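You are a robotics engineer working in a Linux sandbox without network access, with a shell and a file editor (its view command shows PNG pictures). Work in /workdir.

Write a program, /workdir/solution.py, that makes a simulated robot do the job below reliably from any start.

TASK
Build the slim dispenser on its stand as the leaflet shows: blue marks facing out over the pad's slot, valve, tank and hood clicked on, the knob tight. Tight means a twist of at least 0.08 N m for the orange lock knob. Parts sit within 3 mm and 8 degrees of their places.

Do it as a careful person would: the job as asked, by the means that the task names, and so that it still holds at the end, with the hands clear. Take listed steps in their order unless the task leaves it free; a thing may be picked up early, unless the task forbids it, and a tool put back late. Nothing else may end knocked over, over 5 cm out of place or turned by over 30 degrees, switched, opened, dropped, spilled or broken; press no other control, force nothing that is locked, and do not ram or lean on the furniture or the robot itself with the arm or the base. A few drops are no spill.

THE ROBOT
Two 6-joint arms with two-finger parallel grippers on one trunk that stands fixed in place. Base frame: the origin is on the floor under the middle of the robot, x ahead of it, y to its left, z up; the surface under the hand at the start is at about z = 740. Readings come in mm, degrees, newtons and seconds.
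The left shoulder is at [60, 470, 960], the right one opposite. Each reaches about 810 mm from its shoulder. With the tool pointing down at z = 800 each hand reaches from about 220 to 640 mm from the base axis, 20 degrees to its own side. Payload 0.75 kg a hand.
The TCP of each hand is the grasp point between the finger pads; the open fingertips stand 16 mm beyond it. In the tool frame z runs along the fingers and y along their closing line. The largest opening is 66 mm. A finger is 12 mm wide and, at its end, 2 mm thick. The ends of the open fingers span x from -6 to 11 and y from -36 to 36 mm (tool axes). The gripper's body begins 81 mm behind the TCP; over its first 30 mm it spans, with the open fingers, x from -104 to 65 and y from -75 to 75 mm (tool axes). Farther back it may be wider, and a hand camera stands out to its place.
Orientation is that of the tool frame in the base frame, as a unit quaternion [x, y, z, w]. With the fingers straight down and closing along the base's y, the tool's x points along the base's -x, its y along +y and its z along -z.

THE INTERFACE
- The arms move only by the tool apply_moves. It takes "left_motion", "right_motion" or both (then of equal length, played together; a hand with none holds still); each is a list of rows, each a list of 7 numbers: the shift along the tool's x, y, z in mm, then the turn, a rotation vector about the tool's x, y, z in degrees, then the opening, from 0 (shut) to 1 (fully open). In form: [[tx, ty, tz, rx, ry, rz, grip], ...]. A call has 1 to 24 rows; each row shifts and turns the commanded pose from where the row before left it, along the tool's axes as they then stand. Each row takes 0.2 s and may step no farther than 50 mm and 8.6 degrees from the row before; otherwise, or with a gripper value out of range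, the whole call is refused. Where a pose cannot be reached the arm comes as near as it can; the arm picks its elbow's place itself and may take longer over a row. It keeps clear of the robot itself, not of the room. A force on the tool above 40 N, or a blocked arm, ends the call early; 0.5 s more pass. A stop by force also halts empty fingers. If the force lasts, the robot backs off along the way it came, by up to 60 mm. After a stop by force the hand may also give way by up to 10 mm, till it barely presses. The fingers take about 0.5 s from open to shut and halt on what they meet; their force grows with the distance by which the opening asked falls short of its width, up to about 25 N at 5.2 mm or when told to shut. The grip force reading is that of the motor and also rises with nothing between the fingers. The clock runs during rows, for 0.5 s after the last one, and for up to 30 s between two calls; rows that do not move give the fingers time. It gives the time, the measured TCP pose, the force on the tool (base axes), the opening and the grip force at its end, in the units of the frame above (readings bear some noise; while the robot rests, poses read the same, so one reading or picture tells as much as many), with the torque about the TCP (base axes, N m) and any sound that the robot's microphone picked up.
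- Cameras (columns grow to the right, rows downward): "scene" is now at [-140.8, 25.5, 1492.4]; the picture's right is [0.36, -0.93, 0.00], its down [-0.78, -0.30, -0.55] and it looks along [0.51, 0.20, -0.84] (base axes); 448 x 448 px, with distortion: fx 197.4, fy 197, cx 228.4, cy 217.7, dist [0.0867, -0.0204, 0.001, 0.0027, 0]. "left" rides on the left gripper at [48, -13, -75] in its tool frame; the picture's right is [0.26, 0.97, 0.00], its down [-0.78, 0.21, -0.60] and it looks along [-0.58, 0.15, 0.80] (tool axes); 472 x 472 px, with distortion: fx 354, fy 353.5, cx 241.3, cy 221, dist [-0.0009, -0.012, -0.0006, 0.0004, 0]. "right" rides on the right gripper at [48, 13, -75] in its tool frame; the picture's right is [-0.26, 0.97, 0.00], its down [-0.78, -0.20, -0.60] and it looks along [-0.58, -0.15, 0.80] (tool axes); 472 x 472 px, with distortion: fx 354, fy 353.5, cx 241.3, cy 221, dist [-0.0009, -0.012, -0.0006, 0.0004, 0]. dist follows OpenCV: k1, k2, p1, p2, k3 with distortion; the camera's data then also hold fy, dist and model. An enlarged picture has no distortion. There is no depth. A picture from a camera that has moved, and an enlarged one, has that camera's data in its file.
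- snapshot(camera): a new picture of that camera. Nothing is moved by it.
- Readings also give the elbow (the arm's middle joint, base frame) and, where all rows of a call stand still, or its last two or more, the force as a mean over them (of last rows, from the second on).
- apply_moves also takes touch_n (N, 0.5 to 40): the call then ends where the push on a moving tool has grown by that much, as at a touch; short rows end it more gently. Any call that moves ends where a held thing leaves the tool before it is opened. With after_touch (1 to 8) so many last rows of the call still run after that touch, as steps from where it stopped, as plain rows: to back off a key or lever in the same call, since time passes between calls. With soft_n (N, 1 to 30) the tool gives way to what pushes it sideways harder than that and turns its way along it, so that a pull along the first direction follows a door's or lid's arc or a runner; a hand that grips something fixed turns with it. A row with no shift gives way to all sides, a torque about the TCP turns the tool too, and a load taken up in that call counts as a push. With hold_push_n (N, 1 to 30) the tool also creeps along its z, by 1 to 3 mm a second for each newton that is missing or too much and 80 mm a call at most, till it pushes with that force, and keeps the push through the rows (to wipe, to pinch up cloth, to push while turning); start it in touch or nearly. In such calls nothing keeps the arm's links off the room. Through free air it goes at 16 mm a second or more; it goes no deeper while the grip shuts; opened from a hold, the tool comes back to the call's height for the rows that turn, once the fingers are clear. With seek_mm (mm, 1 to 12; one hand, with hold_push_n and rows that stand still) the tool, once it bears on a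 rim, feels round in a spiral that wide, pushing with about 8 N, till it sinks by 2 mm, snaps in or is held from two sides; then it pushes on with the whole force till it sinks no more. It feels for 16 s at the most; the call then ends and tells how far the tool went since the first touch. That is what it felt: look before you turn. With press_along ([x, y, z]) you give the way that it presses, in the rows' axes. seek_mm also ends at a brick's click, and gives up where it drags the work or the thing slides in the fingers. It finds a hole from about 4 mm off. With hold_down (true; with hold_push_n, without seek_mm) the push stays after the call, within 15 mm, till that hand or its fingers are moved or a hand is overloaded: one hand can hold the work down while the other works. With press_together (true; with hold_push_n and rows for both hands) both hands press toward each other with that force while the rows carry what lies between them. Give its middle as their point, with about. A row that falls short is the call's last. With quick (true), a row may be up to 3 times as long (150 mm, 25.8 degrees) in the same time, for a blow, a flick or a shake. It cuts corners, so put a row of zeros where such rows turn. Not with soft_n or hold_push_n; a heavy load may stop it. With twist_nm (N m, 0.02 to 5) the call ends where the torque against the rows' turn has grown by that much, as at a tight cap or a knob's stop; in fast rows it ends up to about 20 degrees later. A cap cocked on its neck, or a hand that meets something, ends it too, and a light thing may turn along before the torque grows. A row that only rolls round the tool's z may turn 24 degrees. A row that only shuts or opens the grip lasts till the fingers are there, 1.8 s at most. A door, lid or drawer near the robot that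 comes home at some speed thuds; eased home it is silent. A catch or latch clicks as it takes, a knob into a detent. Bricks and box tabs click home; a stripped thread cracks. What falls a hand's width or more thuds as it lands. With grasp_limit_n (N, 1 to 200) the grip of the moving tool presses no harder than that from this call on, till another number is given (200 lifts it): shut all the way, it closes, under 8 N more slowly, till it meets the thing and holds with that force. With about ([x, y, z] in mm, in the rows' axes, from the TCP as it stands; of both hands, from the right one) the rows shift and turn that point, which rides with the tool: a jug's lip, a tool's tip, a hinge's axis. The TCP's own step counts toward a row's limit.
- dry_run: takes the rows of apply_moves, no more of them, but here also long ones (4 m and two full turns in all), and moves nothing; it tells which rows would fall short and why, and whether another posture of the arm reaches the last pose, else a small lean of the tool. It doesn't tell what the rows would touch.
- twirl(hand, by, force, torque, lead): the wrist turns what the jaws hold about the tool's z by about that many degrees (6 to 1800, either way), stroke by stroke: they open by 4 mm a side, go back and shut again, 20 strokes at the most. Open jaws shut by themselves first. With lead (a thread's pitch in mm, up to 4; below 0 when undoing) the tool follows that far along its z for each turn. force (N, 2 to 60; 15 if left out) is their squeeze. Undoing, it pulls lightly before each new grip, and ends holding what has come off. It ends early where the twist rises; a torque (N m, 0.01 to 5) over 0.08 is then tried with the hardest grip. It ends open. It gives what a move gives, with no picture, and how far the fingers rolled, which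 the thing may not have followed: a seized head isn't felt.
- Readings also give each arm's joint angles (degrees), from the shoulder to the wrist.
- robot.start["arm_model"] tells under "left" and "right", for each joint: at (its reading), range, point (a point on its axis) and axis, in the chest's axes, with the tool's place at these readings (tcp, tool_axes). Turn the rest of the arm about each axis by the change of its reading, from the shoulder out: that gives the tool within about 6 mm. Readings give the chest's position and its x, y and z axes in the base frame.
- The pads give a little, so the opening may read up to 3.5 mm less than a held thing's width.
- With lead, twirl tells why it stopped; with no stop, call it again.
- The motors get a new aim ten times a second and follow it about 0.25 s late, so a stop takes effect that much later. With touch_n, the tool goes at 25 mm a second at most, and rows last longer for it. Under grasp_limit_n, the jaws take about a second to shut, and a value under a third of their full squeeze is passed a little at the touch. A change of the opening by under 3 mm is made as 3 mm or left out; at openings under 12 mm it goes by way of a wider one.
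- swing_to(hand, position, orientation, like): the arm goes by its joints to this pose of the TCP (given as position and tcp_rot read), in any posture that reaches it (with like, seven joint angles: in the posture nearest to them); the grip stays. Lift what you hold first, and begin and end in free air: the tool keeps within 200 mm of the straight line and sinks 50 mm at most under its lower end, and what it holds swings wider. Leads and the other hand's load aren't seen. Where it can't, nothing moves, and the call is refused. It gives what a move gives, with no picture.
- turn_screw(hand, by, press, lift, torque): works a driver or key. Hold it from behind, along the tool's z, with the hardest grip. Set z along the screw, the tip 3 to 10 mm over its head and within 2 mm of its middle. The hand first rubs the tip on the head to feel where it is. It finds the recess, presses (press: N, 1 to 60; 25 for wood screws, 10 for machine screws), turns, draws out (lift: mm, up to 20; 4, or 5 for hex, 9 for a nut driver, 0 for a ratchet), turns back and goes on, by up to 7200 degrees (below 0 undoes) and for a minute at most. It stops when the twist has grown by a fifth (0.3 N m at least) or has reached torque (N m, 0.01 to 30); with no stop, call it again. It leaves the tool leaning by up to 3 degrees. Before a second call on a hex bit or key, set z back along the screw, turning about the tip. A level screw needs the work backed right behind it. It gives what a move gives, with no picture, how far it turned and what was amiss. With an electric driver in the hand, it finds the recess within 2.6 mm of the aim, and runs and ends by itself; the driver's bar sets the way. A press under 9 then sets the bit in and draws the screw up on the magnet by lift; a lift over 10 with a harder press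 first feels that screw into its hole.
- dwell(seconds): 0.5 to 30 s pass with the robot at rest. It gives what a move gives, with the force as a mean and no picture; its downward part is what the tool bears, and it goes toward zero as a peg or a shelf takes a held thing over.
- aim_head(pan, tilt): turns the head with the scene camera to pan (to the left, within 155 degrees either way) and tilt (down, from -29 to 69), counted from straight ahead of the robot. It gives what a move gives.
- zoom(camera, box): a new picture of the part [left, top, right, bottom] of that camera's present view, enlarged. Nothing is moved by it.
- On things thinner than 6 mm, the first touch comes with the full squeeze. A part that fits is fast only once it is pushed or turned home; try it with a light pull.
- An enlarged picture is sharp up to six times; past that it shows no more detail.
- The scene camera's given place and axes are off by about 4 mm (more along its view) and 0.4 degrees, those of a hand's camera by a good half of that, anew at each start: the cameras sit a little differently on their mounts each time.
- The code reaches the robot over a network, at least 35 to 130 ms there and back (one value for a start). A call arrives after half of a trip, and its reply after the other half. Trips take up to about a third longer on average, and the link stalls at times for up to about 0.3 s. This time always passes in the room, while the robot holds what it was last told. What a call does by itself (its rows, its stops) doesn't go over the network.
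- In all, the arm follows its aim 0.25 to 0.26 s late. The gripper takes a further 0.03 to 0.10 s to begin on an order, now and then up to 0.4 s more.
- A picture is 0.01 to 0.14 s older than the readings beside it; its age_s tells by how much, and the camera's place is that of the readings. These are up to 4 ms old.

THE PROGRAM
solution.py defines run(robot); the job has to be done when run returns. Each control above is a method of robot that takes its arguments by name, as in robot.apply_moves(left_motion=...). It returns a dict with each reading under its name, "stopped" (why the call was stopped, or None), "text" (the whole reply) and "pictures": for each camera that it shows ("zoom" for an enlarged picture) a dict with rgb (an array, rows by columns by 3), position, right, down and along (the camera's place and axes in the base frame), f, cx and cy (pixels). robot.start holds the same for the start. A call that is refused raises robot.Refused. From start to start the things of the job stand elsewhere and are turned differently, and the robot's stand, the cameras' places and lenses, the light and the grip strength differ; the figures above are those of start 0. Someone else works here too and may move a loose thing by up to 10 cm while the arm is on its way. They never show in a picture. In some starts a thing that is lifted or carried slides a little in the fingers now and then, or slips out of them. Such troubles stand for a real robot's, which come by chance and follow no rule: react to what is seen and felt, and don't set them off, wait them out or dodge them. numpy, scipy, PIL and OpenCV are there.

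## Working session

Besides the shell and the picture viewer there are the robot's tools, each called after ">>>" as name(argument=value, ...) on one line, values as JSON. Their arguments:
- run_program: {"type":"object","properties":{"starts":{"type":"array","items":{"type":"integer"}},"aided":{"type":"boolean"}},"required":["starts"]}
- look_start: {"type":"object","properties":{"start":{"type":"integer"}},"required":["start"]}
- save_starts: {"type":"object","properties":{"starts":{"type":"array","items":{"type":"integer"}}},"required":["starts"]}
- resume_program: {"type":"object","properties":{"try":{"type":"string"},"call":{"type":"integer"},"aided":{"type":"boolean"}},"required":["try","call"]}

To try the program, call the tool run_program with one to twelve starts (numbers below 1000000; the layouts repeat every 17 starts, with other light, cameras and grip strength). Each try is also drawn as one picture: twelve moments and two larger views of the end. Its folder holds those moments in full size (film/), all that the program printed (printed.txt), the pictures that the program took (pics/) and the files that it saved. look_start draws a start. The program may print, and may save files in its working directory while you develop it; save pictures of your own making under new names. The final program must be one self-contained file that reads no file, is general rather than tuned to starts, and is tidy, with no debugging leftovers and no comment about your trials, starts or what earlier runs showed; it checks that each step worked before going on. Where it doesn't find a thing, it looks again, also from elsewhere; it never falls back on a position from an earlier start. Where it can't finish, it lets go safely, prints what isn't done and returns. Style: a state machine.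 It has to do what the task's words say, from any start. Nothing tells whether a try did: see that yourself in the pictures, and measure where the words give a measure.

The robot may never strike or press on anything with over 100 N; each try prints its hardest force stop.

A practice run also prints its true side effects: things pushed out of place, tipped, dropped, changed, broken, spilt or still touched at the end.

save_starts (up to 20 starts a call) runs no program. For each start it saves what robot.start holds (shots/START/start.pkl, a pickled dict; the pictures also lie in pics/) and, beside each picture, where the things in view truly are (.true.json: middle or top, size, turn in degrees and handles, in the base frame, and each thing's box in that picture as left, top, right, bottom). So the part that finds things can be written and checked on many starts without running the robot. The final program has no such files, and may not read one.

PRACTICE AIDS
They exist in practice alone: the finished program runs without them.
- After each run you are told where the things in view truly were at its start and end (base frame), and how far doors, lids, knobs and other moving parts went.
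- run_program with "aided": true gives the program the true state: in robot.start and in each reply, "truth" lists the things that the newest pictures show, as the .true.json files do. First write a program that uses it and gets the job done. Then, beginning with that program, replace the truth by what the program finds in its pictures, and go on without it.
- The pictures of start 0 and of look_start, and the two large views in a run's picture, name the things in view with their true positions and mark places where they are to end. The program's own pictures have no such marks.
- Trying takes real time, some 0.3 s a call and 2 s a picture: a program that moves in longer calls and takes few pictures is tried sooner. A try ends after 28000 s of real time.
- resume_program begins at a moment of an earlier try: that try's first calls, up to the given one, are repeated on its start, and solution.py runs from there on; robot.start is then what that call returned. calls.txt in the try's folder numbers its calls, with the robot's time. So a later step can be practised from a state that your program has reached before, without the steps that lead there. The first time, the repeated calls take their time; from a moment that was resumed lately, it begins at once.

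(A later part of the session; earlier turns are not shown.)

```bash
cd /workdir; cat src/a_geom.py src/c_vision.py
```

```text
import numpy as np
import cv2
from scipy.spatial.transform import Rotation

# --------------------------------------------------------------------------- poses

UP = np.array([0.0, 0.0, 1.0])


def unit(v):
    v = np.asarray(v, float)
    return v / max(np.linalg.norm(v), 1e-12)


def turn(vector):
    """Rotation matrix of a rotation vector in degrees."""
    return cv2.Rodrigues(np.radians(np.asarray(vector, float)))[0]


def turn_of(matrix):
    """Rotation vector in degrees of a rotation matrix or pose."""
    return Rotation.from_matrix(matrix[:3, :3]).as_rotvec(degrees=True)


def pose(position=(0, 0, 0), rotation=None):
    T = np.eye(4)
    T[:3, 3] = position
    if rotation is not None:
        T[:3, :3] = rotation
    return T


def spin(x=0.0, y=0.0, z=0.0):
    return pose(rotation=turn([x, y, z]))


def shift(x=0.0, y=0.0, z=0.0):
    return pose((x, y, z))


def inv(T):
    return pose(-T[:3, :3].T @ T[:3, 3], T[:3, :3].T)


def apply(T, points):
    return np.asarray(points, float) @ T[:3, :3].T + T[:3, 3]


def angle(a, b):
    return np.degrees(np.arccos(np.clip(unit(a) @ unit(b), -1, 1)))


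def align(a, b):
    """Shortest rotation that takes direction a to direction b."""
    axis = np.cross(unit(a), unit(b))
    if np.linalg.norm(axis) < 1e-9:
        axis = np.cross(a, (0.31, 0.87, 0.38))
    return turn(unit(axis) * angle(a, b))


def turned_about(T, point, rotation):
    return pose(point) @ pose(rotation=rotation) @ pose(-np.asarray(point)) @ T


def heading(v):
    return np.degrees(np.arctan2(v[1], v[0]))


def wrap(degrees, period=360.0):
    return (degrees + period / 2) % period - period / 2


def blend(A, B, share):
    return pose(A[:3, 3] + share * (B[:3, 3] - A[:3, 3]), A[:3, :3] @ turn(share * turn_of(inv(A) @ B)))


def gap(A, B):
    """Distance in mm and in degrees between two poses."""
    return np.linalg.norm(A[:3, 3] - B[:3, 3]), np.linalg.norm(turn_of(inv(A) @ B))


# --------------------------------------------------------------------------- shapes

def lathe(profile, paint, at=(0, 0), sides=32):
    """Skin of revolution; the profile of (radius, z) runs up the outside and inward over the top."""
    a = np.arange(sides) * 2 * np.pi / sides
    rings = [np.c_[at[0] + max(r, 0.01) * np.cos(a), at[1] + max(r, 0.01) * np.sin(a), np.full(sides, z)]
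             for r, z in profile]
    return np.array(rings), paint


def prism(profile, paint, at=(0, 0)):
    """Skin of rectangles; the profile holds (half length in x, half length in y, z)."""
    corners = np.array([[1, 1], [-1, 1], [-1, -1], [1, -1]])
    rings = [np.c_[corners * np.maximum([hx, hy], 0.01) + at, np.full(4, z)] for hx, hy, z in profile]
    return np.array(rings), paint


def block(hx, hy, z0, z1, paint, at=(0, 0)):
    return prism([(0, 0, z0), (hx, hy, z0), (hx, hy, z1), (0, 0, z1)], paint, at)


def moved(skin, T):
    return apply(T, skin[0]), skin[1]


class Shape:
    """Quad mesh with its creases. The rim of an open skin counts as a crease, so a flat skin is a printed mark."""

    def __init__(self, skins):
        quads, paints, ends, sides, rims = [], [], [], [], []
        for rings, paint in skins:
            k, n = rings.shape[:2]
            ahead = np.roll(rings, -1, axis=1)
            face = len(paints) + np.arange((k - 1) * n).reshape(k - 1, n)
            quads.append(np.stack([rings[:-1], ahead[:-1], ahead[1:], rings[1:]], 2).reshape(-1, 4, 3))
            paints += [paint] * face.size
            ends += [np.stack([rings, ahead], 2).reshape(-1, 2, 3), np.stack([rings[:-1], rings[1:]], 2).reshape(-1, 2, 3)]
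            sides += [np.stack([np.r_[face[:1], face], np.r_[face, face[-1:]]], 2).reshape(-1, 2),
                      np.stack([np.roll(face, 1, axis=1), face], 2).reshape(-1, 2)]
            rims += [np.repeat(np.isin(np.arange(k), (0, k - 1)), n), np.zeros(face.size, bool)]
        self.quads, self.paints = np.concatenate(quads), np.array(paints)
        normals = np.cross(self.quads[:, 2] - self.quads[:, 0], self.quads[:, 3] - self.quads[:, 1])
        self.areas = np.linalg.norm(normals, axis=1) / 2
        self.normals = normals / np.maximum(2 * self.areas, 1e-12)[:, None]
        self.middles = self.quads.mean(1)
        self.ends, self.sides = np.concatenate(ends), np.concatenate(sides)
        bend = np.einsum('ij,ij->i', self.normals[self.sides[:, 0]], self.normals[self.sides[:, 1]])
        self.crease = (bend < 0.93) | np.concatenate(rims)
        self.usable = np.linalg.norm(self.ends[:, 1] - self.ends[:, 0], axis=1) > 0.1
        self.points = self.quads.reshape(-1, 3)
        self.low, self.high = self.points.min(0), self.points.max(0)
        self.middle = (self.low + self.high) / 2
        self.radius = np.linalg.norm(self.points - self.middle, axis=1).max()

    def facing(self, eye):
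        return np.einsum('ij,ij->i', self.normals, eye - self.middles) > 0

    def hides(self, eye, points, slack=0.6):
        """Which points lie behind this shape as seen from the eye (all in the shape's frame)."""
        front = self.facing(eye) & (self.areas > 0.01)
        q, normals = self.quads[front] - eye, self.normals[front]
        rays = points - eye
        length = np.linalg.norm(rays, axis=1)
        rays = (rays / length[:, None]).astype(np.float32)
        inside = np.ones((len(points), len(q)), bool)
        for i in range(4):
            inside &= rays @ np.cross(q[:, i], q[:, (i + 1) % 4]).astype(np.float32).T <= 1e-4
        row, col = np.nonzero(inside)
        slope = np.minimum(np.einsum('ij,ij->i', rays[row], normals[col]), -1e-6)
        depth = np.einsum('ij,ij->i', q[col, 0], normals[col]) / slope
        hidden = np.zeros(len(points), bool)
        hidden[row[(depth > 0) & (depth < length[row] - np.minimum(slack / np.sqrt(-slope), 5 * slack))]] = True
        return hidden

    def edge_samples(self, eye, spacing):
        """Edge numbers and shares along them for the creases and outlines that face the eye."""
        front = self.facing(eye)[self.sides]
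        outline = front[:, 0] != front[:, 1]
        edges = np.nonzero(self.usable & (outline | (self.crease & front.any(1))))[0]
        a, b = self.ends[edges, 0] - eye, self.ends[edges, 1] - eye
        seen = np.linalg.norm(np.cross(a, b), axis=1) / np.linalg.norm(a + b, axis=1) * 2
        marks = np.r_[0, np.cumsum(seen)]
        along = np.arange(spacing / 2, marks[-1], spacing)
        index = np.searchsorted(marks, along) - 1
        return edges[index], (along - marks[index]) / seen[index], outline[edges[index]]

    def on_edges(self, edges, shares):
        a, b = self.ends[edges, 0], self.ends[edges, 1]
        return a + shares[:, None] * (b - a), (b - a) / np.linalg.norm(b - a, axis=1)[:, None]

    def face_samples(self, eye, count):
        """Points spread over the faces that the eye sees, with their paints."""
        rays = eye - self.middles
        weight = self.areas * np.maximum(np.einsum('ij,ij->i', self.normals, rays), 0)
        marks = np.cumsum(weight)
        k = np.arange(count)
        face = np.searchsorted(marks, (k + 0.5) / count * marks[-1])
        s, t = (0.1 + 0.8 * (k * 0.7549 % 1))[:, None], (0.1 + 0.8 * (k * 0.5698 % 1))[:, None]
        q = self.quads[face]
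        points = (1 - t) * ((1 - s) * q[:, 0] + s * q[:, 1]) + t * ((1 - s) * q[:, 3] + s * q[:, 2])
        keep = ~self.hides(eye, points, 0.02)
        return points[keep], self.paints[face[keep]]
# --------------------------------------------------------------------------- pictures

class View:
    """One picture without distortion. `camera` is the camera's pose in the frame that the caller works in."""

    def __init__(self, picture, camera=None):
        self.rgb = np.ascontiguousarray(picture['rgb'])
        self.f, self.centre = float(picture['f']), np.array([picture['cx'], picture['cy']], float)
        self.size = self.rgb.shape[0]
        self.camera = camera_of(picture) if camera is None else camera
        self.soft = cv2.GaussianBlur(self.rgb.astype(np.float32), (0, 0), 0.8)
        self.tone = np.sqrt(self.soft + 4) * 16
        self.blockers = []

    @property
    def eye(self):
        return self.camera[:3, 3]

    def project(self, points):
        local = (np.asarray(points, float) - self.eye) @ self.camera[:3, :3]
        depth = np.maximum(local[..., 2], 1.0)
        return self.centre + self.f * local[..., :2] / depth[..., None], depth

    def ray(self, uv):
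        return self.camera[:3, :3] @ unit(np.r_[(np.asarray(uv) - self.centre) / self.f, 1])

    def at_height(self, uv, z):
        ray = self.ray(uv)
        return self.eye + ray * (z - self.eye[2]) / ray[2]

    def within(self, uv, margin=3):
        return ((uv > margin) & (uv < self.size - 1 - margin)).all(-1)

    def blocked(self, points, more=()):
        hidden = np.zeros(len(points), bool)
        for shape, T in list(self.blockers) + list(more):
            hidden |= shape.hides(apply(inv(T), self.eye), apply(inv(T), points))
        return hidden


def camera_of(picture):
    axes = np.c_[picture['right'], picture['down'], picture['along']]
    u, _, vt = np.linalg.svd(axes)
    return pose(picture['position'], u @ vt)


class Trace:
    """The visible edges of a shape in one view, with the picture's edges found near them."""

    def __init__(self, view, shape, T, spacing=5.0, hidden_by=(), margin=3):
        eye = apply(inv(T), view.eye)
        depth = np.linalg.norm(eye - shape.middle)
        edges, shares, outline = shape.edge_samples(eye, max(spacing * depth / view.f, shape.radius / 45))
        points, ways = shape.on_edges(edges, shares)
        keep = view.within(view.project(apply(T, points))[0], margin)
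        keep[keep] = ~shape.hides(eye, points[keep])
        self.unblocked = keep.sum()
        keep[keep] = ~view.blocked(apply(T, points[keep]), hidden_by)
        self.view, self.points, self.ways = view, points[keep], ways[keep]
        self.edges, self.shares, self.outline = edges[keep], shares[keep], outline[keep]
        self.place(T)

    def place(self, T):
        self.uv = self.view.project(apply(T, self.points))[0]
        along = self.view.project(apply(T, self.points + 0.1 * self.ways))[0] - self.uv
        self.along = along / np.maximum(np.linalg.norm(along, axis=1), 1e-9)[:, None]
        self.across = self.along[:, ::-1] * (1, -1)

    def search(self, reach, keep=4):
        """Finds the strongest steps in colour across each edge, up to `reach` pixels from it."""
        if not len(self.points):
            self.offsets = self.strength = np.zeros((0, keep))
            return
        steps = np.arange(-reach - 2, reach + 3, dtype=float)
        grid = self.uv[:, None] + steps[None, :, None] * self.across[:, None]
        profile = sum(cv2.remap(self.view.soft, (grid + t * self.along[:, None]).astype(np.float32), None,
                                cv2.INTER_LINEAR, borderMode=cv2.BORDER_REPLICATE) for t in (-3, -1.5, 0, 1.5, 3)) / 5
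        slope = np.linalg.norm(profile[:, 2:] - profile[:, :-2], axis=2) / 2
        left, mid, right = slope[:, :-2], slope[:, 1:-1], slope[:, 2:]
        peaks = np.where((mid >= left) & (mid > right), mid, 0) * 8 / np.sqrt(profile[:, 2:-2].mean(2) + 4)
        best = np.argsort(-peaks, axis=1)[:, :keep]
        fine = (left - right) / np.minimum(2 * (left - 2 * mid + right), -1e-6)
        self.offsets = steps[2:-2][best] + np.clip(np.take_along_axis(fine, best, 1), -0.5, 0.5)
        height = np.take_along_axis(peaks, best, 1)
        self.strength = height ** 2 / (height ** 2 + 4.0 ** 2) * np.sqrt(height / np.maximum(height[:, :1], 1e-6))

    def errors(self, points, scale):
        """Signed distances in pixels from the projected points to the likeliest found edges, and their weights."""
        moved_by = np.einsum('ij,ij->i', self.view.project(points)[0] - self.uv, self.across)
        errors = self.offsets - moved_by[:, None]
        weights = self.strength / (1 + (errors / scale) ** 2) ** 2
        best = weights.argmax(1)[:, None]
        return np.take_along_axis(errors, best, 1)[:, 0], np.take_along_axis(weights, best, 1)[:, 0]

    def slopes(self, points, pivot):
        """Change of those distances per mm of shift and per degree of turn about the pivot."""
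        view = self.view
        local = (points - view.eye) @ view.camera[:3, :3]
        g = np.c_[self.across, -np.einsum('ij,ij->i', self.across, local[:, :2]) / local[:, 2]]
        g = (g * view.f / local[:, 2:]) @ view.camera[:3, :3].T
        return np.c_[g, np.radians(np.cross(points - pivot, g))]


def refine(views, shape, T, spread, reaches=(10, 5, 3, 2), prior=None, hidden_by=(), spacing=5.0):
    """Fits the shape's pose to the edges in the views. `spread` (6 x n) spans the allowed change from the prior,
    as shifts in mm and turns in degrees about the shape's middle. Returns the pose and the share of edges met."""
    prior = T if prior is None else prior
    T = T.copy()
    stiffness = np.linalg.inv(spread @ spread.T + np.eye(6) * 1e-7)
    traces = []
    for i, reach in enumerate(reaches):
        if i % 2 == 0:
            traces = [Trace(v, shape, T, spacing, hidden_by) for v in views]
            traces = [t for t in traces if len(t.points) > 5]
        if not traces:
            return T, 0.0
        for trace in traces:
            trace.place(T)
            trace.search(reach)
        for scale in (reach * 0.8, reach * 0.6, reach * 0.4, reach * 0.4):
            pivot = apply(T, shape.middle)
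            away = np.r_[pivot - apply(prior, shape.middle), turn_of(T @ inv(prior))]
            H, g = stiffness.copy(), -stiffness @ away
            for trace in traces:
                points = apply(T, trace.points)
                errors, weights = trace.errors(points, scale)
                J = trace.slopes(points, pivot)
                weights = weights / (reach * 0.7) ** 2
                H += J.T @ (J * weights[:, None])
                g += J.T @ (errors * weights)
            step = np.linalg.solve(H, g)
            T = pose(step[:3]) @ turned_about(T, pivot, turn(step[3:]))
    return T, float(np.concatenate([t.errors(apply(T, t.points), 2.0)[1] for t in traces]).mean())


def loose(mm, degrees):
    return np.diag(np.r_[np.ones(3) * mm, np.ones(3) * degrees])


def edge_maps(view, shrink):
    """For eight directions, how well each place of the shrunken picture lies on an edge of that direction."""
    small = cv2.resize(view.tone, None, fx=1 / shrink, fy=1 / shrink, interpolation=cv2.INTER_AREA)
    gx, gy = cv2.Sobel(small, cv2.CV_32F, 1, 0) / 8, cv2.Sobel(small, cv2.CV_32F, 0, 1) / 8
    best = (gx ** 2 + gy ** 2).argmax(2)[..., None]
    gx, gy = np.take_along_axis(gx, best, 2)[..., 0], np.take_along_axis(gy, best, 2)[..., 0]
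    power, way = gx ** 2 + gy ** 2, np.arctan2(gy, gx)
    power = power / (power + 4.0 ** 2)
    maps = [power * np.cos(way - k * np.pi / 8) ** 6 for k in range(8)]
    return [cv2.GaussianBlur(m - 0.7 * power * 0.31, (0, 0), 0.8) for m in maps]


def slide(view, shape, T, reach_mm, count=3, hidden_by=(), shrink=3):
    """Slides the shape's edges over the picture; returns the best scores with the poses that belong to them."""
    if not hasattr(view, 'maps'):
        view.maps = edge_maps(view, shrink)
    middle = apply(T, shape.middle)
    uv, depth = view.project(middle)
    reach = int(min(reach_mm * view.f / depth, view.size / 2) / shrink) + 1
    trace = Trace(view, shape, T, 6.0, hidden_by, margin=-reach * shrink // 2)
    if len(trace.points) < 10:
        return []
    pad = 2 * reach + 2
    maps = [np.pad(m, pad) for m in view.maps]
    spots = np.round((trace.uv + 0.5) / shrink - 0.5).astype(int) + pad - reach
    kinds = np.round(np.arctan2(trace.across[:, 1], trace.across[:, 0]) / np.pi * 8).astype(int) % 8
    score = np.zeros((2 * reach + 1,) * 2, np.float32)
    for (u, v), k in zip(spots, kinds):
        score += maps[k][v:v + 2 * reach + 1, u:u + 2 * reach + 1]
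    score /= len(spots)
    found = []
    for _ in range(count):
        v, u = np.unravel_index(score.argmax(), score.shape)
        ray = view.ray(uv + (np.array([u, v]) - reach) * shrink)
        found.append((float(score[v, u]), pose(view.eye + ray * np.linalg.norm(middle - view.eye) - middle) @ T))
        score[max(v - 3, 0):v + 4, max(u - 3, 0):u + 4] = -1
    return found
```

```bash
cd /workdir; cat src/d_kin.py src/e_arm.py dev.py exlib.py pk.py
```

```text
# --------------------------------------------------------------------------- arm kinematics

TURNING = [0, 1, 3, 4, 5, 6]        # the joints that move, out of the seven that are read


class Chain:
    """Six turning joints with a ball wrist, in the base frame."""

    def __init__(self, model, chest):
        self.at = np.array(model['at'], float)[TURNING]
        self.limits = np.array(model['range'], float)[TURNING]
        self.points = apply(chest, np.array(model['point'], float)[TURNING])
        self.axes = np.array([unit(chest[:3, :3] @ a) for a in np.array(model['axis'], float)[TURNING]])
        u, _, vt = np.linalg.svd(np.array(model['tool_axes'], float).T)
        self.home = chest @ pose(model['tcp'], u @ vt)
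        self.shoulder, elbow, wrist = self.points[1], self.points[2], self.points[4]
        self.upper, self.lower = np.linalg.norm(elbow - self.shoulder), np.linalg.norm(wrist - elbow)
        self.wrist = apply(inv(self.home), wrist)
        self.bend = angle(elbow - self.shoulder, wrist - elbow)
        self.rise = 90 - angle(elbow - self.shoulder, UP)
        self.azimuth = heading(wrist - self.shoulder)
        self.forearm = np.c_[self.axes[3], self.axes[2], np.cross(self.axes[3], self.axes[2])]

    def links(self, q):
        """How each link has moved from its place in the model."""
        T, moves = np.eye(4), []
        for point, axis, change in zip(self.points, self.axes, q - self.at):
            R = turn(axis * change)
            T = T @ pose(point - R @ point, R)
            moves.append(T)
        return moves

    def tool(self, q):
        return self.links(q)[-1] @ self.home

    def jacobian(self, q):
        """Shift (mm) and turn (degrees) of the tool per degree of each joint."""
        moves = self.links(q)
        tcp = (moves[-1] @ self.home)[:3, 3]
        axes = np.array([T[:3, :3] @ a for T, a in zip(moves, self.axes)])
        points = np.array([apply(T, p) for T, p in zip(moves, self.points)])
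        return np.r_[np.radians(np.cross(axes, tcp - points)).T, axes.T]

    def solve(self, T):
        """Joint angles for a pose, elbow up and wrist bent down; None where it lies out of reach."""
        reach = apply(T, self.wrist) - self.shoulder
        far = np.linalg.norm(reach)
        if not 120 < far < self.upper + self.lower - 0.5:
            return None
        bend = np.degrees(np.arccos((far ** 2 - self.upper ** 2 - self.lower ** 2) / (2 * self.upper * self.lower)))
        rise = 90 - angle(reach, UP) + np.degrees(np.arccos((far ** 2 + self.upper ** 2 - self.lower ** 2) / (2 * far * self.upper)))
        q = self.at.copy()
        q[:3] += (wrap(heading(reach) - self.azimuth) * np.sign(self.axes[0, 2]), self.rise - rise, bend - self.bend)
        arm = turn(self.axes[0] * (q[0] - self.at[0])) @ turn(self.axes[1] * (q[1] - self.at[1] + q[2] - self.at[2]))
        roll, pitch, side = self.forearm.T @ arm.T @ T[:3, 2]
        outward = np.sign(self.forearm[:, 0] @ (self.points[4] - self.points[2]))
        q[3] = np.degrees(np.arctan2(outward * pitch, -outward * side))
        q[4] = np.degrees(np.arccos(np.clip(outward * roll, -1, 1)))
        bent = arm @ turn(self.axes[3] * (q[3] - self.at[3])) @ turn(self.axes[4] * (q[4] - self.at[4]))
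        rest = bent.T @ T[:3, :3] @ self.home[:3, :3].T
        x = self.home[:3, 0]
        q[5] = wrap(self.at[5] + np.degrees(np.arctan2(np.cross(x, rest @ x) @ self.axes[5], x @ rest @ x)))
        return q


def chest_of(reading):
    return pose(reading['chest position'], np.array(reading['chest axes'], float).T)


def tool_of(reading, side):
    return pose(reading[side + '_position'], Rotation.from_quat(reading[side + '_tcp_rot']).as_matrix())
# --------------------------------------------------------------------------- moving an arm

SLACK = np.array([0.24, 0.68, 0.46, 0.12, 0.16, 0.2])       # degrees by which a joint trails its aim
STILL = np.array([0.03, 0.03, 0.04, 0.1, 0.08, 0.15])       # smaller changes are not worth breaking loose for
STIFFNESS = np.array([1.5, 3.8, 3.2, 0.5, 1.0, 0.3])        # N m per degree
WIDEST = 66.0


class Setback(Exception):
    """A step did not work out; the state machine decides how to go on."""


def nudged(T, twist):
    return pose(T[:3, 3] + twist[:3], turn(twist[3:]) @ T[:3, :3])


def twist_between(A, B):
    return np.r_[B[:3, 3] - A[:3, 3], turn_of(B @ inv(A))]


def line(A, B, mm=35.0, degrees=7.0):
    far, turned = gap(A, B)
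    n = int(max(1, np.ceil(far / mm), np.ceil(turned / degrees)))
    return [blend(A, B, (i + 1) / n) for i in range(n)]


class Link:
    """The robot with its newest reading."""

    def __init__(self, robot):
        self.robot, self.reading = robot, robot.start

    def call(self, control, **arguments):
        self.reading = getattr(self.robot, control)(**arguments)
        return self.reading

    def zoom(self, camera, box):
        return self.robot.zoom(camera=camera, box=[int(round(v)) for v in box])['pictures']['zoom']


class Arm:
    """Moves one arm in terms of its readings, making up for the joints' friction."""

    def __init__(self, link, side):
        self.link, self.side = link, side
        self.chain = Chain(link.robot.start['arm_model'][side], chest_of(link.robot.start))
        self.aim = self.read
        self.slack = np.zeros(6)
        self.grip = min(self.width / WIDEST, 1.0)

    def reading(self, name):
        return np.array(self.link.reading[self.side + '_' + name], float)

    @property
    def read(self):
        return tool_of(self.link.reading, self.side)

    @property
    def width(self):
        return float(self.reading('grip_width'))

    @property
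    def force(self):
        return self.reading('wrist_force')

    @property
    def q(self):
        q = self.chain.solve(self.read)
        return self.reading('joint angles')[TURNING] if q is None else q

    def lag(self):
        J = self.chain.jacobian(self.q)
        weights = np.r_[1, 1, 1, 4, 4, 4][:, None]
        return np.linalg.solve((J * weights).T @ (J * weights) + np.eye(6) * 0.02,
                               (J * weights).T @ (twist_between(self.read, self.aim) * weights[:, 0]))

    def send(self, aims, **options):
        """Plays the poses as rows. Returns why the robot ended early, or None."""
        poses = []
        for T in aims:
            poses += line(poses[-1] if poses else self.aim, T, 49.0, 8.5)
        for first in range(0, len(poses), 24):
            rows = []
            for T in poses[first:first + 24]:
                step = inv(self.aim) @ T
                rows.append([*map(float, step[:3, 3]), *map(float, turn_of(step)), float(self.grip)])
                self.aim = T
            reply = self.link.call('apply_moves', **{self.side + '_motion': rows}, **options)
            trouble = reply['stopped'] or next((l for l in reply['text'].split('\n') if 'out of reach' in l), None)
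            if trouble:
                self.aim, self.slack = self.read, np.zeros(6)
                return trouble
        return None

    def follow(self, path, **options):
        """Takes the tool along the poses, leading each joint by its slack."""
        start = self.q
        centre, lead, turned_at = self.lag() - self.slack, self.slack.copy(), start.copy()
        aims = []
        for T in path:
            q = self.chain.solve(T)
            if q is None:
                raise Setback('a pose lies out of reach')
            moving = np.abs(q - turned_at) > STILL
            lead = np.where(moving, np.sign(q - turned_at) * SLACK, lead)
            turned_at = np.where(moving, q, turned_at)
            aims.append(nudged(T, self.chain.jacobian(q) @ (centre + lead)))
        trouble = self.send(aims, **options)
        if not trouble:
            slid = np.abs(self.q - start) > 0.25
            self.slack = np.where(slid, 0.9 * lead, np.clip(self.lag() - centre, -SLACK, SLACK))
        return trouble

    def settle(self, T, within=0.6, tries=6):
        """Closes in on the pose till the reading agrees with it."""
        for _ in range(tries):
            far, turned = gap(self.read, T)
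            if far < within and turned < 0.7:
                break
            trouble = self.follow(line(self.read, T, 10.0, 3.0))
            if trouble:
                return trouble
        return None

    def sweep(self, q_from, q_to, mm=35.0):
        """Poses along the straight way in joint space."""
        probe = [self.chain.tool(q_from + s * (q_to - q_from)) for s in np.linspace(0, 1, 9)]
        steps = np.array([gap(a, b) for a, b in zip(probe, probe[1:])]).max(0) * 8
        n = int(max(1, np.ceil(steps[0] / mm), np.ceil(steps[1] / 7.0)))
        return [self.chain.tool(q_from + (i + 1) / n * (q_to - q_from)) for i in range(n)]

    def set_opening(self, mm, **options):
        self.grip = float(np.clip(mm / WIDEST, 0, 1))
        return self.send([self.aim], **options)
"""development helpers: loads all src files into one namespace"""
import glob,json,pickle,sys,os
import numpy as np
from PIL import Image
for _f in sorted(glob.glob('/workdir/src/*.py')): exec(compile(open(_f).read(),_f,'exec'))
from pk import load
def draw(view,items,scale=1.5,rot=True,gain=1.0,crop=None):
    im=np.clip(255*(view.rgb/255.)**(1/gain),0,255).astype(np.uint8)
    im=cv2.resize(im,None,fx=scale,fy=scale,interpolation=cv2.INTER_CUBIC)
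    for k,(shape,T) in enumerate(items):
        t=Trace(view,shape,T,4.0,[it for j,it in enumerate(items) if j!=k])
        for u,v in (t.uv+0.5)*scale-0.5:
            cv2.circle(im,(int(u*16),int(v*16)),10,[(0,255,0),(255,0,255),(0,255,255),(255,255,0)][k%4],-1,cv2.LINE_AA,4)
    return im[::-1,::-1] if rot else im
def sheet(ims,out='/tmp/a.png',cols=3):
    w=max(i.shape[1] for i in ims);h=max(i.shape[0] for i in ims)
    W=np.zeros((h*((len(ims)+cols-1)//cols),w*min(cols,len(ims)),3),np.uint8)
    for k,i in enumerate(ims): W[(k//cols)*h:(k//cols)*h+i.shape[0],(k%cols)*w:(k%cols)*w+i.shape[1]]=i
    Image.fromarray(W).save(out)
def bundle(make,par,free,obs,reaches=(8,5,3,2,2),verbose=True,prior=3.0):
    """obs: list of [view,T]; fits dimensions and poses together"""
    par=dict(par); p0=dict(par)
    for reach in reaches:
        shape=make(par)
        tr=[Trace(v,shape,T,3.0) for v,T in obs]
        for t in tr: t.search(reach)
        for it in range(5):
            shape=make(par); n=len(free); N=n+6*len(obs)
            H=np.eye(N)*1e-3; g=np.zeros(N)
            for i,k in enumerate(free): H[i,i]+=1/prior**2; g[i]+=(p0[k]-par[k])/prior**2
            alt=[make({**par,k:par[k]+0.01}) for k in free]; sc=[]
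            for j,(t,o) in enumerate(zip(tr,obs)):
                T=o[1]; P0=shape.on_edges(t.edges,t.shares)[0]; P=apply(T,P0)
                e,w=t.errors(P,reach*(0.7 if it<2 else 0.4)); Jp=t.slopes(P,apply(T,shape.middle))
                J=np.zeros((len(P),N)); J[:,n+6*j:n+6*j+6]=Jp
                for i,a in enumerate(alt): J[:,i]=np.einsum('ij,ij->i',Jp[:,:3],(a.on_edges(t.edges,t.shares)[0]-P0)@T[:3,:3].T)/0.01
                H+=J.T@(J*w[:,None])/reach**2*4; g+=J.T@(e*w)/reach**2*4; sc.append(t.errors(P,2.0)[1].mean())
            d=np.linalg.solve(H,g)
            for i,k in enumerate(free): par[k]+=d[i]
            for j,o in enumerate(obs):
                s=d[n+6*j:n+6*j+6]; o[1]=pose(s[:3])@turned_about(o[1],apply(o[1],shape.middle),turn(s[3:]))
    if verbose:
        sd=np.sqrt(np.diag(np.linalg.inv(H)))
        print(' '.join(f'{k}={par[k]:.2f}±{sd[i]:.2f}' for i,k in enumerate(free))); print('scores',np.round(sc,2))
    return par
def hunt(view,shape,T,reach=15,spread=None,yaws=(0,),scales=(1,)):
    c=[]
    m=apply(T,shape.middle)
    for y in yaws:
        for s in scales:
            c+=slide(view,shape,pose((m-view.eye)*(s-1))@turned_about(T,m,turn([0,0,y])),reach,2)
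    c.sort(key=lambda a:-a[0])
    r=[refine([view],shape,A,loose(10,4) if spread is None else spread,(12,8,5,3,2,2)) for s,A in c[:4]]
    return max(r,key=lambda a:a[1])
np.set_printoptions(suppress=True,precision=2,linewidth=170)
def lastrun(): return sorted(glob.glob('/workdir/runs/*'))[-1]
def recs(run=None): return pickle.load(open((run or lastrun())+'/rec.pkl','rb'))
import pickle
def lean(p,yaw,tilt): return pose(p,turn([0,0,yaw])@turn([0,-tilt,0])@np.diag([-1.,1,-1]))
class Ex:
    def __init__(s,robot):
        s.link=Link(robot); s.arms={h:Arm(s.link,h) for h in('left','right')}; s.rec=[]
        st=robot.start; s.mount={}
        s.lens={h:{k:st['pictures'][h][k] for k in('f','cx','cy')} for h in('left','right')} if 'left' in st['pictures'] else None
        for h in('left','right'):
            sg=-1 if h=='left' else 1
            u,_,vt=np.linalg.svd(np.array([[-0.26*sg,0.97,0],[-0.78,-0.205*sg,-0.6],[-0.58,-0.15*sg,0.8]]).T)
            s.mount[h]=pose((48,13*sg,-75),u@vt)
    def go(s,h,T,fine=False):
        a=s.arms[h]; q=a.chain.solve(T)
        if q is None or q[4]<12 or np.abs(q[3:]).max()>170 or q[2]<22: print('skip',q); return False
        t=a.follow(a.sweep(a.q,q))
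        e0=twist_between(T,a.read)
        if fine: t=t or a.settle(T)
        print(h,'go',T[:3,3].round(0),e0.round(1),twist_between(T,a.read).round(1),t or ''); return True
    def look(s,h,P,dist,yaw,tilt,fine=False):
        T=lean((0,0,0),yaw,tilt); m=s.mount[h]; d=unit(m[:3,2]-0.33*m[:3,1])
        T[:3,3]=np.array(P)-T[:3,:3]@(m[:3,3]+d*dist); return s.go(h,T,fine)
    def shot(s,h,P,size,tag):
        C=s.arms[h].read@s.mount[h]; l=apply(inv(C),P); uv=np.array([241,221])+354*l[:2]/l[2]
        hw=np.clip(354*size/l[2]/2,40,236); uv=np.clip(uv,hw,472-hw)
        z=s.link.zoom(h,[uv[0]-hw,uv[1]-hw,uv[0]+hw,uv[1]+hw])
        s.rec.append(dict(tag=tag,h=h,pic=z,last={k:v for k,v in s.link.reading.items() if k not in('pictures','truth')}))
    def save(s): pickle.dump(s.rec,open('rec.pkl','wb'))
import json,numpy as np
from PIL import Image
def load(f):
    f=f.replace('.png','')
    d=json.load(open(f+'.json')); d={k:(np.array(v) if isinstance(v,list) else v) for k,v in d.items()}
    d['rgb']=np.array(Image.open(f+'.png').convert('RGB')); return d
def ray(p,u,v):
    d=p['along']+p['right']*(u-p['cx'])/p['f']+p['down']*(v-p['cy'])/p['f']; return d/np.linalg.norm(d)
def onz(p,u,v,z):
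    d=ray(p,u,v); return p['position']+d*(z-p['position'][2])/d[2]
```

```bash
cd /workdir; cat m_stand.py m_parts.py m_finger.py t.py ex5.py; ls shots/0 shots/0/pics runs/007_start4 | head -80; cat shots/0/pics/000_scene.true.json | head -c 3500
```

```text
from dev import *
def make(p):
    g=type('P',(),p)
    sk=[prism([(g.px,g.py,0),(g.px,g.py,g.pz),(0,0,g.pz)],'steel',(g.pc,0)),
        prism([(g.ux,g.uy,g.pz),(g.ux,g.uy,g.b0)],'steel',(g.uc,0)),
        block((g.bb+g.bf)/2,g.by,g.b0,g.b1,'dark',((g.bb-g.bf)/2,0)),
        prism([(g.sx,g.sy,g.b1),(g.sx,g.sy,g.s1),(g.sx-g.sc,g.sy-g.sc,g.s2),(g.sx-g.sw,g.sy-g.sw,g.s2),(g.sx-g.sw,g.sy-g.sw,g.b1)],'dark'),
        lathe([(g.r,g.b1),(g.r,g.rz),(g.rc,g.rz),(g.rh,g.rz-g.rd),(g.rh,g.b1)],'dark'),
        prism([(g.lx,g.ly,g.b1),(g.lx,g.ly,g.lz),(g.lx-g.lw,g.ly-g.lw,g.lz),(g.ix,g.iy,g.lz-g.ld),(g.ix,g.iy,g.b1)],'dark',(g.lc,0))]
    for x in (g.wx,-g.wx):
        for y in (g.wy,-g.wy): sk.append(lathe([(g.wr,g.pz),(g.wr,g.pz+g.wz),(0,g.pz+g.wz)],'steel',(x+g.pc,y),16))
    return Shape(sk)
par=dict(px=58,py=50,pz=3,pc=0,ux=8,uy=15,uc=24,b0=31,b1=37,bb=33,bf=50,by=28,sx=30,sy=25,s1=42,s2=46,sc=2.3,sw=3.8,r=12,rz=50,rc=7.5,rh=5.8,rd=1.7,lx=7,ly=20.5,lz=53,lw=1,ix=4,iy=17.5,ld=3,lc=-42.5,wx=49,wy=41,wr=3.7,wz=1)
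if __name__=='__main__':
    Z=sorted(glob.glob('runs/003_start4/pics/*zoom.png'))
    obs=[]
    for z in Z[:4]+[Z[5]]:
        v=View(load(z)); T,s=hunt(v,make(par),pose((420,90,740)),15,yaws=(-3,0,3),scales=(0.96,1,1.04)); print(s,T[:3,3],turn_of(T)); obs.append([v,T])
    par=bundle(make,par,[k for k in par if k not in('py','pz')],obs,(10,8,6,5,3,2,2))
    for v,T in obs: print(T[:3,3],turn_of(T))
    sheet([draw(v,[(make(par),T)],1.6,gain=1.8) for v,T in obs[:4]],cols=2)
    pickle.dump(par,open('/tmp/stand.pkl','wb'))
from dev import *
def P(p): return type('P',(),p)
def tank(p):
    g=P(p)
    return Shape([prism([(33-g.w,g.hy-g.w,g.zd-3),(33-g.w,g.hy-g.w,0),(33,g.hy,0),(33,g.hy,g.zd)],'dark'),
      prism([(33,g.hy,g.zd),(33,g.hy,g.z1),(g.sx,g.sy,g.z1),(g.sx,g.sy,g.z2),(0.1,0.1,g.z2)],'white'),
      lathe([(g.r,g.z2),(g.r,g.z3),(g.rc,g.z3),(g.rh,g.z3-g.cd),(g.rh,g.z2+.01)],'white'),
      moved(prism([(g.z1/2,g.l,0),(0,0,0)],'blue'),shift(-33.05,0,g.z1/2)@spin(y=-90))])
def hood(p):
    g=P(p)
    return Shape([block(33,g.hy,0,g.h,'dark'),lathe([(g.r,g.h),(g.r,g.t-g.c),(g.rt,g.t),(0,g.t)],'steel',sides=16)])
def knob(p):
    g=P(p); return Shape([lathe([(0,0),(13.3,0),(13.3,g.h-g.c),(g.rt,g.h),(0,g.h)],'orange')])
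def strainer(p):
    g=P(p); return Shape([lathe([(0,0),(g.rb,0),(g.r,g.c),(g.r,g.z1),(g.R,g.z1),(g.R,37),(g.ri,37),(g.ri,g.zi),(0,g.zi)],'yellow')])
def nozzle(p):
    g=P(p); return Shape([lathe([(0,0),(g.rt,0),(g.r,g.zt),(g.r,g.z1),(12,g.z1),(12,g.h-g.c),(12-g.c,g.h),(g.rc,g.h),(g.rh,g.h-g.cd),(g.rh,g.zi),(0,g.zi)],'white')])
def rack(p):
    g=P(p)
    sk=[block(g.hx,g.hy,0,g.h,'brown'),lathe([(g.rh,g.h+.05),(0,g.h+.05)],'dark',(0,50),16),
       lathe([(g.sr,g.h+.5),(0,g.h+.5)],'steel',(g.sx,-g.sy),16),lathe([(g.sr,g.h+.5),(0,g.h+.5)],'steel',(-g.sx,g.sy),16),
       lathe([(g.pR,g.h),(g.pR,g.p1),(g.pr,g.p1),(g.pr,g.ph-g.pc),(g.pr-g.pc,g.ph),(g.prc,g.ph),(g.prh,g.ph-g.pcd),(g.prh,g.pzi),(0,g.pzi)],'blue'),
       lathe([(g.vr,g.h),(g.vr,g.vh-g.vc),(g.vr-g.vc,g.vh),(0,g.vh)],'red',(0,-50)),lathe([(g.vd,g.vh+.05),(0,g.vh+.05)],'dark',(0,-50),16)]
    return Shape(sk)
def pad(p):
    g=P(p)
    return Shape([block(g.bx,g.by,0,g.bz,'brown'),block(g.hx,g.hy,g.bz,g.hz,'brown'),
      prism([(0,0,g.z0),(g.x-g.c,g.y-g.c,g.z0),(g.x,g.y,g.z0+g.c),(g.x,g.y,g.z1-g.c),(g.x-g.c,g.y-g.c,g.z1),(0,0,g.z1)],'grey',(g.o,0)),
      moved(lathe([(g.dr,0),(0,0)],'blue'),shift(g.o-g.x-.05,0,g.dz)@spin(y=-90))])
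rec=recs('runs/007_start4')
def job(make,par,tags,T0,fixed=(),reach=15,out=None):
    obs=[]
    for r in rec:
        if r['tag'] in tags:
            v=View(r['pic']); T,s=hunt(v,make(par),T0,reach,yaws=(-3,0,3),scales=(0.96,1,1.04)); obs.append([v,T])
    par=bundle(make,par,[k for k in par if k not in fixed],obs,(12,10,8,6,5,3,2,2),prior=2)
    print([ (T[:3,3]-T0[:3,3]).round(1).tolist() for v,T in obs])
    return [draw(v,[(make(par),T)],0.85,gain=1.4) for v,T in obs]
if __name__=='__main__':
    a=job(tank,dict(hy=28,w=2.5,zd=68,z1=141,z2=148,z3=152,sx=30,sy=25,r=20.5,rc=17.5,rh=16,cd=1.5,l=14),['tank'],pose((340,264,768))@spin(z=67)@spin(y=90)@spin(z=-90)@shift(z=-76))
    b=job(hood,dict(hy=28,h=24,r=3,t=34,c=1,rt=2),['hood'],pose((306,119,740))@spin(z=44+90))
    c=job(knob,dict(h=14,c=1,rt=12.3),['knob'],pose((465,206,740)),fixed=['h'])
    d=job(strainer,dict(rb=13,r=15,c=2,z1=28,R=20.3,ri=12.5,zi=3),['strainer'],pose((293,27,740)),fixed=['R','zi','rb','c'])
    e=job(nozzle,dict(rt=2.5,r=5.7,zt=6,z1=28,h=40,c=.5,rc=7.5,rh=6,cd=1.6,zi=30),['nozzle'],pose((330,-211,740)),fixed=['h'])
    f=job(rack,dict(hx=22,hy=75,h=36,rh=6,sr=4,sx=16,sy=69,pR=14,p1=52,pr=13.5,ph=62,pc=.5,prc=7.5,prh=6,pcd=1.6,pzi=53,vr=11,vh=45,vc=1,vd=4),['rack','pump'],pose((325,-100,740)))
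    g=job(pad,dict(bx=19,by=33,bz=4,hx=10,hy=27,hz=20,z0=21,z1=67,x=7,y=23,c=1.2,o=0,dr=12,dz=49),['pad'],pose((435,-55,740)),fixed=['z1'])
    sheet([a[1],a[4],a[5],b[2],e[0],f[0],f[3],g[1]],cols=4)
from dev import *
def fingers(p,w):
    g=type('P',(),p); sk=[]
    def ring(z):
        t=(g.zt-z); xa=g.xa-g.sa*t; xb=g.xb+g.sb*t; yi=w/2+g.yi+g.si*t; yo=yi+g.th+g.so*t
        return [(xb,yo,z),(xa,yo,z),(xa,yi,z),(xb,yi,z)]
    tip=np.array(ring(g.zt)); body=np.array([ring(-45),ring(-15),tip,tip.mean(0)+0.001*(tip-tip.mean(0))])
    Y=lambda z: w/2+g.yi+g.si*(g.zt-z)-0.05
    tri=np.array([(g.hx+g.hb*30,Y(g.hz-30),g.hz-30),(g.hx,Y(g.hz),g.hz),(g.hx-g.ha*30,Y(g.hz-30),g.hz-30)])
    mark=np.array([tri,tri.mean(0)+0.001*(tri-tri.mean(0))])
    for s in (body,mark):
        sk+= [(s,'dark'),((s*(1,-1,1))[:,::-1],'dark')]
    sh=Shape(sk); sh.usable&=sh.ends[:,:,2].min(1)>-16
    sh.usable|=(np.abs(sh.ends[:,0,2]-sh.ends[:,1,2])>25)&(sh.ends[:,:,2].max(1)>-14)
    return sh
def mountview(pic,reading,h):
    return View(pic,inv(tool_of(reading,h))@camera_of(pic))
def undist(pic):
    K=np.array([[pic['f'],0,pic['cx']],[0,pic['fy'],pic['cy']],[0,0,1]]);K2=K.copy();K2[1,1]=K[0,0]
    return {**pic,'rgb':cv2.undistort(pic['rgb'],K,pic['dist'],None,K2)}
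if __name__=='__main__':
    rec=recs('runs/007_start4')
    par=dict(zt=16,xa=-1,xb=8.4,sa=.34,sb=.2,yi=0.1,si=0.093,th=1.0,so=.27,hx=1.7,hz=-2.5,ha=.31,hb=.21)
    groups=[[(mountview(r['pic'],r['last'],h),r['last'][h+'_grip_width']) for r in rec if r['tag']=='finger' and r['h']==h] for h in('left','right')]
    for s in range(17):
        st=pickle.load(open(f'shots/{s}/start.pkl','rb'))
        for h in('left','right'): groups.append([(mountview(undist(st['pictures'][h]),st,h),st[h+'_grip_width'])])
    print([g[0][0].camera.round(3) for g in groups[:2]])
    Ts=[np.eye(4) for g in groups]; free=[k for k in par]; n=len(free); p0=dict(par)
    for reach in (16,12,8,6,4,3,2,2):
        tr=[[Trace(v,fingers(par,w),T,3.0) for v,w in g] for g,T in zip(groups,Ts)]
        for t in sum(tr,[]): t.search(reach)
        for it in range(3):
            N=n+6*len(groups);H=np.zeros((N,N));gr=np.zeros(N); cache={}
            for i,k in enumerate(free):
                sd=0.1 if k[0]=='s' or k in('ha','hb') else 3; H[i,i]+=1/sd**2; gr[i]+=(p0[k]-par[k])/sd**2
            sc=[]
            for j,(g,T) in enumerate(zip(groups,Ts)):
                sl=slice(n+6*j,n+6*j+6); W=np.diag([1/1.5**2]*3+[1/.15**2]*3); piv=g[0][0].eye
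                H[sl,sl]+=W; gr[sl]-=W@np.r_[apply(T,piv)-piv,turn_of(T)]
                for (v,w),t in zip(g,tr[j]):
                    if w not in cache: cache[w]=[fingers(par,w)]+[fingers({**par,k:par[k]+.001},w) for k in free]
                    sh=cache[w]; P0=sh[0].on_edges(t.edges,t.shares)[0]; Pw=apply(T,P0)
                    e,wt=t.errors(Pw,reach*.6); Jp=t.slopes(Pw,apply(T,piv)); J=np.zeros((len(Pw),N)); J[:,sl]=Jp
                    for i in range(n): J[:,i]=np.einsum('ij,ij->i',Jp[:,:3],sh[i+1].on_edges(t.edges,t.shares)[0]-P0)/.001
                    H+=J.T@(J*wt[:,None])/reach**2; gr+=J.T@(e*wt)/reach**2; sc.append(t.errors(Pw,2)[1].mean())
            d=np.linalg.solve(H,gr)
            for i,k in enumerate(free): par[k]+=d[i]
            for j in range(len(groups)):
                s=d[n+6*j:n+6*j+6]; Ts[j]=pose(s[:3])@turned_about(Ts[j],apply(Ts[j],groups[j][0][0].eye),turn(s[3:]))
    print({k:round(float(v),3) for k,v in par.items()}); print(np.round(sc,2))
    D=np.array([np.r_[apply(T,g[0][0].eye)-g[0][0].eye,turn_of(T)] for T,g in zip(Ts,groups)]); print(D[:2],D[2::2].mean(0),D[3::2].mean(0),D.std(0))
    sheet([draw(v,[(fingers(par,w),Ts[j])],1.1,rot=False,gain=2) for j,(v,w) in [(0,groups[0][0]),(0,groups[0][2]),(1,groups[1][3])]])
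from m_finger import *
rec=recs('runs/007_start4')
par={'zt': 16.731, 'xa': -1.463, 'xb': 8.881, 'sa': 0.348, 'sb': 0.285, 'yi': 0.06, 'si': 0.093, 'th': 1, 'so': 0.111, 'hx': 3.7, 'hz': 0, 'ha': 0.347, 'hb': 0.3}
vs=[(mountview(r['pic'],r['last'],'left'),r['last']['left_grip_width']) for r in rec[:4]]
T=shift(-.68,-.42,.09)
def tri(obs):
    A=np.zeros((3,3));b=np.zeros(3);R=[]
    for k,sg,x,y in obs:
        v,w=vs[k]; d=v.ray(((x+.5)/1.4-.5,(y+.5)/1.4-.5))*(1,sg,1); o=(v.eye-T[:3,3])*(1,sg,1)-(0,w/2,0)
        M=np.eye(3)-np.outer(d,d);A+=M;b+=M@o;R.append((o,d))
    X=np.linalg.solve(A,b);return X,[round(float(np.linalg.norm(np.cross(X-o,d))),2) for o,d in R]
print('tip+',tri([(0,-1,178,158),(0,1,500,239),(2,-1,917-661,178),(2,1,1094-661,223),(3,-1,287,847-661),(3,1,405,877-661)]))
print('tip-',tri([(0,-1,177,205),(0,1,481,274),(2,-1,912-661,222),(2,1,1078-661,261),(3,1,391,918-661)]))
print('apex',tri([(0,-1,138,230),(0,1,519,315),(2,-1,889-661,249),(2,1,1107-661,300),(3,-1,253,938-661),(3,1,416,957-661)]))
print('knee',tri([(2,-1,800-661,281),(2,1,1262-661,383),(3,-1,203,958-661),(3,1,548,1034-661)]))
print('holeknee',tri([(2,-1,776-661,390),(2,1,1237-661,469),(3,-1,181,1064-661),(3,1,524,1150-661)]))
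print('holefar',tri([(2,-1,724-661,647),(3,-1,124,1316-661)]))
def run(robot):
    e=Ex(robot); L,R=e.arms['left'],e.arms['right']
    e.go('right',lean((330,-470,1050),0,0))
    e.go('left',lean((420,120,900),-20,25))
    for w in (66,50,36,24):
        L.set_opening(w); e.shot('left',L.read[:3,3],500,'finger')
    L.set_opening(66)
    for name,P,size,views in [('tank',(340+30,264+70,770),130,[(-113,30,200),(-80,45,200),(-150,25,200)]),('tank',(340-30,264-70,770),130,[(67,30,200),(40,35,200)]),('tank',(340,264,770),220,[(-23,25,260),(-60,0,260)]),
        ('hood',(306,119,755),120,[(-50,25,200),(-50,-10,200),(-110,25,200),(30,25,200)]),('knob',(465,206,747),60,[(-40,30,200),(-40,-5,180)]),('strainer',(293,27,758),80,[(-60,35,200),(-60,0,200)])]:
        for yaw,tilt,dist in views:
            if e.look('left',P,dist,yaw,tilt,True): e.shot('left',P,size,name)
        e.go('left',shift(z=60)@L.read)
    e.go('left',lean((330,470,1050),0,0))
    for name,P,size,views in [('pad',(435,-55,772),110,[(20,20,200),(50,35,200),(100,30,200),(45,0,200)]),('rack',(322,-100,765),210,[(0,10,260),(50,20,260),(100,25,250)]),
         ('pump',(325,-125,785),110,[(20,40,180),(50,0,180)]),('nozzle',(330,-211,762),70,[(10,40,180),(50,0,180)])]:
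        for yaw,tilt,dist in views:
            if e.look('right',P,dist,yaw,tilt,True): e.shot('right',P,size,name)
    e.go('right',lean((420,-100,900),20,25))
    for w in (66,50,36,24):
        R.set_opening(w); e.shot('right',R.read[:3,3],500,'finger')
    e.save()
runs/007_start4:
calls.txt
film
film.png
pics
printed.txt
rec.pkl
solution.py

shots/0:
pics
start.pkl

shots/0/pics:
000_left.json
000_left.png
000_left.true.json
000_right.json
000_right.png
000_right.true.json
000_scene.json
000_scene.png
000_scene.true.json
{"time_s": 0.0, "things": [{"name": "white nozzle", "centre": [514.0, 60.0, 760.0], "size": [24.0, 24.0, 40.0], "yaw": 84.0, "tilt": 0, "foot_top_z": [740.0, 780.0], "box": [268, 188, 273, 195]}, {"name": "blue pump", "centre": [325.0, -100.0, 784.0], "size": [28.0, 28.0, 36.0], "yaw": -90.0, "tilt": 0, "foot_top_z": [766.0, 802.0], "box": [294, 227, 303, 236]}, {"name": "grey push pad", "centre": [435.0, -55.0, 775.0], "size": [46.0, 14.0, 63.0], "yaw": -90.0, "tilt": 0, "foot_top_z": [744.0, 807.0], "box": [286, 203, 299, 214]}, {"name": "yellow strainer", "centre": [294.0, 137.0, 758.0], "size": [41.0, 41.0, 37.0], "yaw": -11.0, "tilt": 0, "foot_top_z": [740.0, 777.0], "box": [235, 218, 245, 228]}, {"name": "red valve", "centre": [325.0, -150.0, 776.0], "size": [22.0, 22.0, 19.0], "yaw": -90.0, "tilt": 0, "foot_top_z": [766.0, 785.0], "box": [307, 233, 315, 240]}, {"name": "dispenser tank body", "centre": [354.0, 383.0, 768.0], "size": [56.0, 66.0, 152.0], "yaw": -151.0, "tilt": 90, "foot_top_z": [740.0, 796.0], "box": [186, 180, 203, 212]}, {"name": "tank hood", "centre": [439.0, 263.0, 757.0], "size": [56.0, 66.0, 34.0], "yaw": 47.0, "tilt": 0, "foot_top_z": [740.0, 774.0], "box": [216, 185, 234, 201]}, {"name": "orange lock knob", "centre": [500.0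, 157.0, 747.0], "size": [27.0, 27.0, 14.0], "yaw": 177.0, "tilt": 0, "foot_top_z": [740.0, 754.0], "box": [247, 188, 252, 193]}]}
```

View /workdir/start0/pics/000_scene.png

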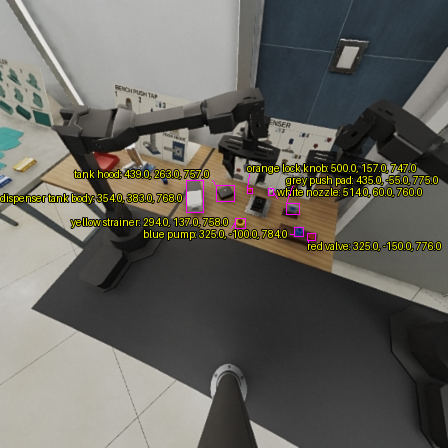

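```bash
cd /workdir; ls runs/*/pics | head -150; cat mont.py; cat runs/002_start4/calls.txt | head -30
```

```text
runs/002_start4/pics:
000_left.json
000_left.png
000_right.json
000_right.png
000_scene.json
000_scene.png
003_scene.json
003_scene.png
004_zoom.json
004_zoom.png
005_zoom.json
005_zoom.png
006_zoom.json
006_zoom.png
007_zoom.json
007_zoom.png
008_zoom.json
008_zoom.png
009_zoom.json
009_zoom.png
011_zoom.json
011_zoom.png
012_zoom.json
012_zoom.png
013_zoom.json
013_zoom.png

runs/003_start4/pics:
000_left.json
000_left.png
000_right.json
000_right.png
000_scene.json
000_scene.png
003_left.json
003_left.png
004_zoom.json
004_zoom.png
007_left.json
007_left.png
008_zoom.json
008_zoom.png
010_left.json
010_left.png
011_zoom.json
011_zoom.png
014_left.json
014_left.png
015_zoom.json
015_zoom.png
018_left.json
018_left.png
019_zoom.json
019_zoom.png
022_left.json
022_left.png
023_zoom.json
023_zoom.png
025_left.json
025_left.png
026_zoom.json
026_zoom.png
030_right.json
030_right.png
031_zoom.json
031_zoom.png
034_right.json
034_right.png
035_zoom.json
035_zoom.png
037_right.json
037_right.png
038_zoom.json
038_zoom.png
041_right.json
041_right.png
042_zoom.json
042_zoom.png
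044_right.json
044_right.png
045_zoom.json
045_zoom.png
048_right.json
048_right.png
049_zoom.json
049_zoom.png

runs/004_start4/pics:
000_left.json
000_left.png
000_right.json
000_right.png
000_scene.json
000_scene.png
006_scene.json
006_scene.png
007_zoom.json
007_zoom.png
008_zoom.json
008_zoom.png
009_zoom.json
009_zoom.png
011_scene.json
011_scene.png
012_zoom.json
012_zoom.png
013_zoom.json
013_zoom.png
014_zoom.json
014_zoom.png
016_scene.json
016_scene.png
017_zoom.json
017_zoom.png
018_zoom.json
018_zoom.png
019_zoom.json
019_zoom.png
021_scene.json
021_scene.png
022_zoom.json
022_zoom.png
023_zoom.json
023_zoom.png
024_zoom.json
024_zoom.png
026_scene.json
026_scene.png
027_zoom.json
027_zoom.png
028_zoom.json
028_zoom.png
029_zoom.json
029_zoom.png
033_scene.json
033_scene.png
034_zoom.json
034_zoom.png
035_zoom.json
035_zoom.png
036_zoom.json
036_zoom.png
040_right.json
040_right.png
041_zoom.json
041_zoom.png
044_right.json
044_right.png
045_zoom.json
import sys
from PIL import Image
def mont(files,out,cols=3,rot=0,scale=1):
    ims=[Image.open(f).convert('RGB').rotate(rot,expand=True) for f in files]
    ims=[i.resize((int(i.width*scale),int(i.height*scale)),Image.LANCZOS) for i in ims]
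    w=max(i.width for i in ims);h=max(i.height for i in ims)
    W=Image.new('RGB',(w*min(cols,len(ims)),h*((len(ims)+cols-1)//cols)))
    for k,i in enumerate(ims): W.paste(i,((k%cols)*w,(k//cols)*h))
    W.save(out)
if __name__=='__main__':
    a=sys.argv[1:]
    mont(a[4:],a[0],int(a[1]),int(a[2]),float(a[3]))
1 1.6 s apply_moves
2 2.8 s aim_head
3 2.9 s snapshot
4 3.0 s zoom
5 3.1 s zoom
6 3.2 s zoom
7 3.3 s zoom
8 3.3 s zoom
9 3.4 s zoom
10 5.2 s apply_moves
11 5.3 s zoom
12 5.4 s zoom
13 5.5 s zoom
```

```bash
cd /workdir; python mont.py /tmp/a.png 4 0 0.9 runs/002_start4/pics/0{04,05,06,07,08,09,11,12}_zoom.png; python mont.py /tmp/b.png 4 180 0.85 runs/003_start4/pics/0{04,08,11,15,19,23,26,31}_zoom.png
```

```text
(no output)
```

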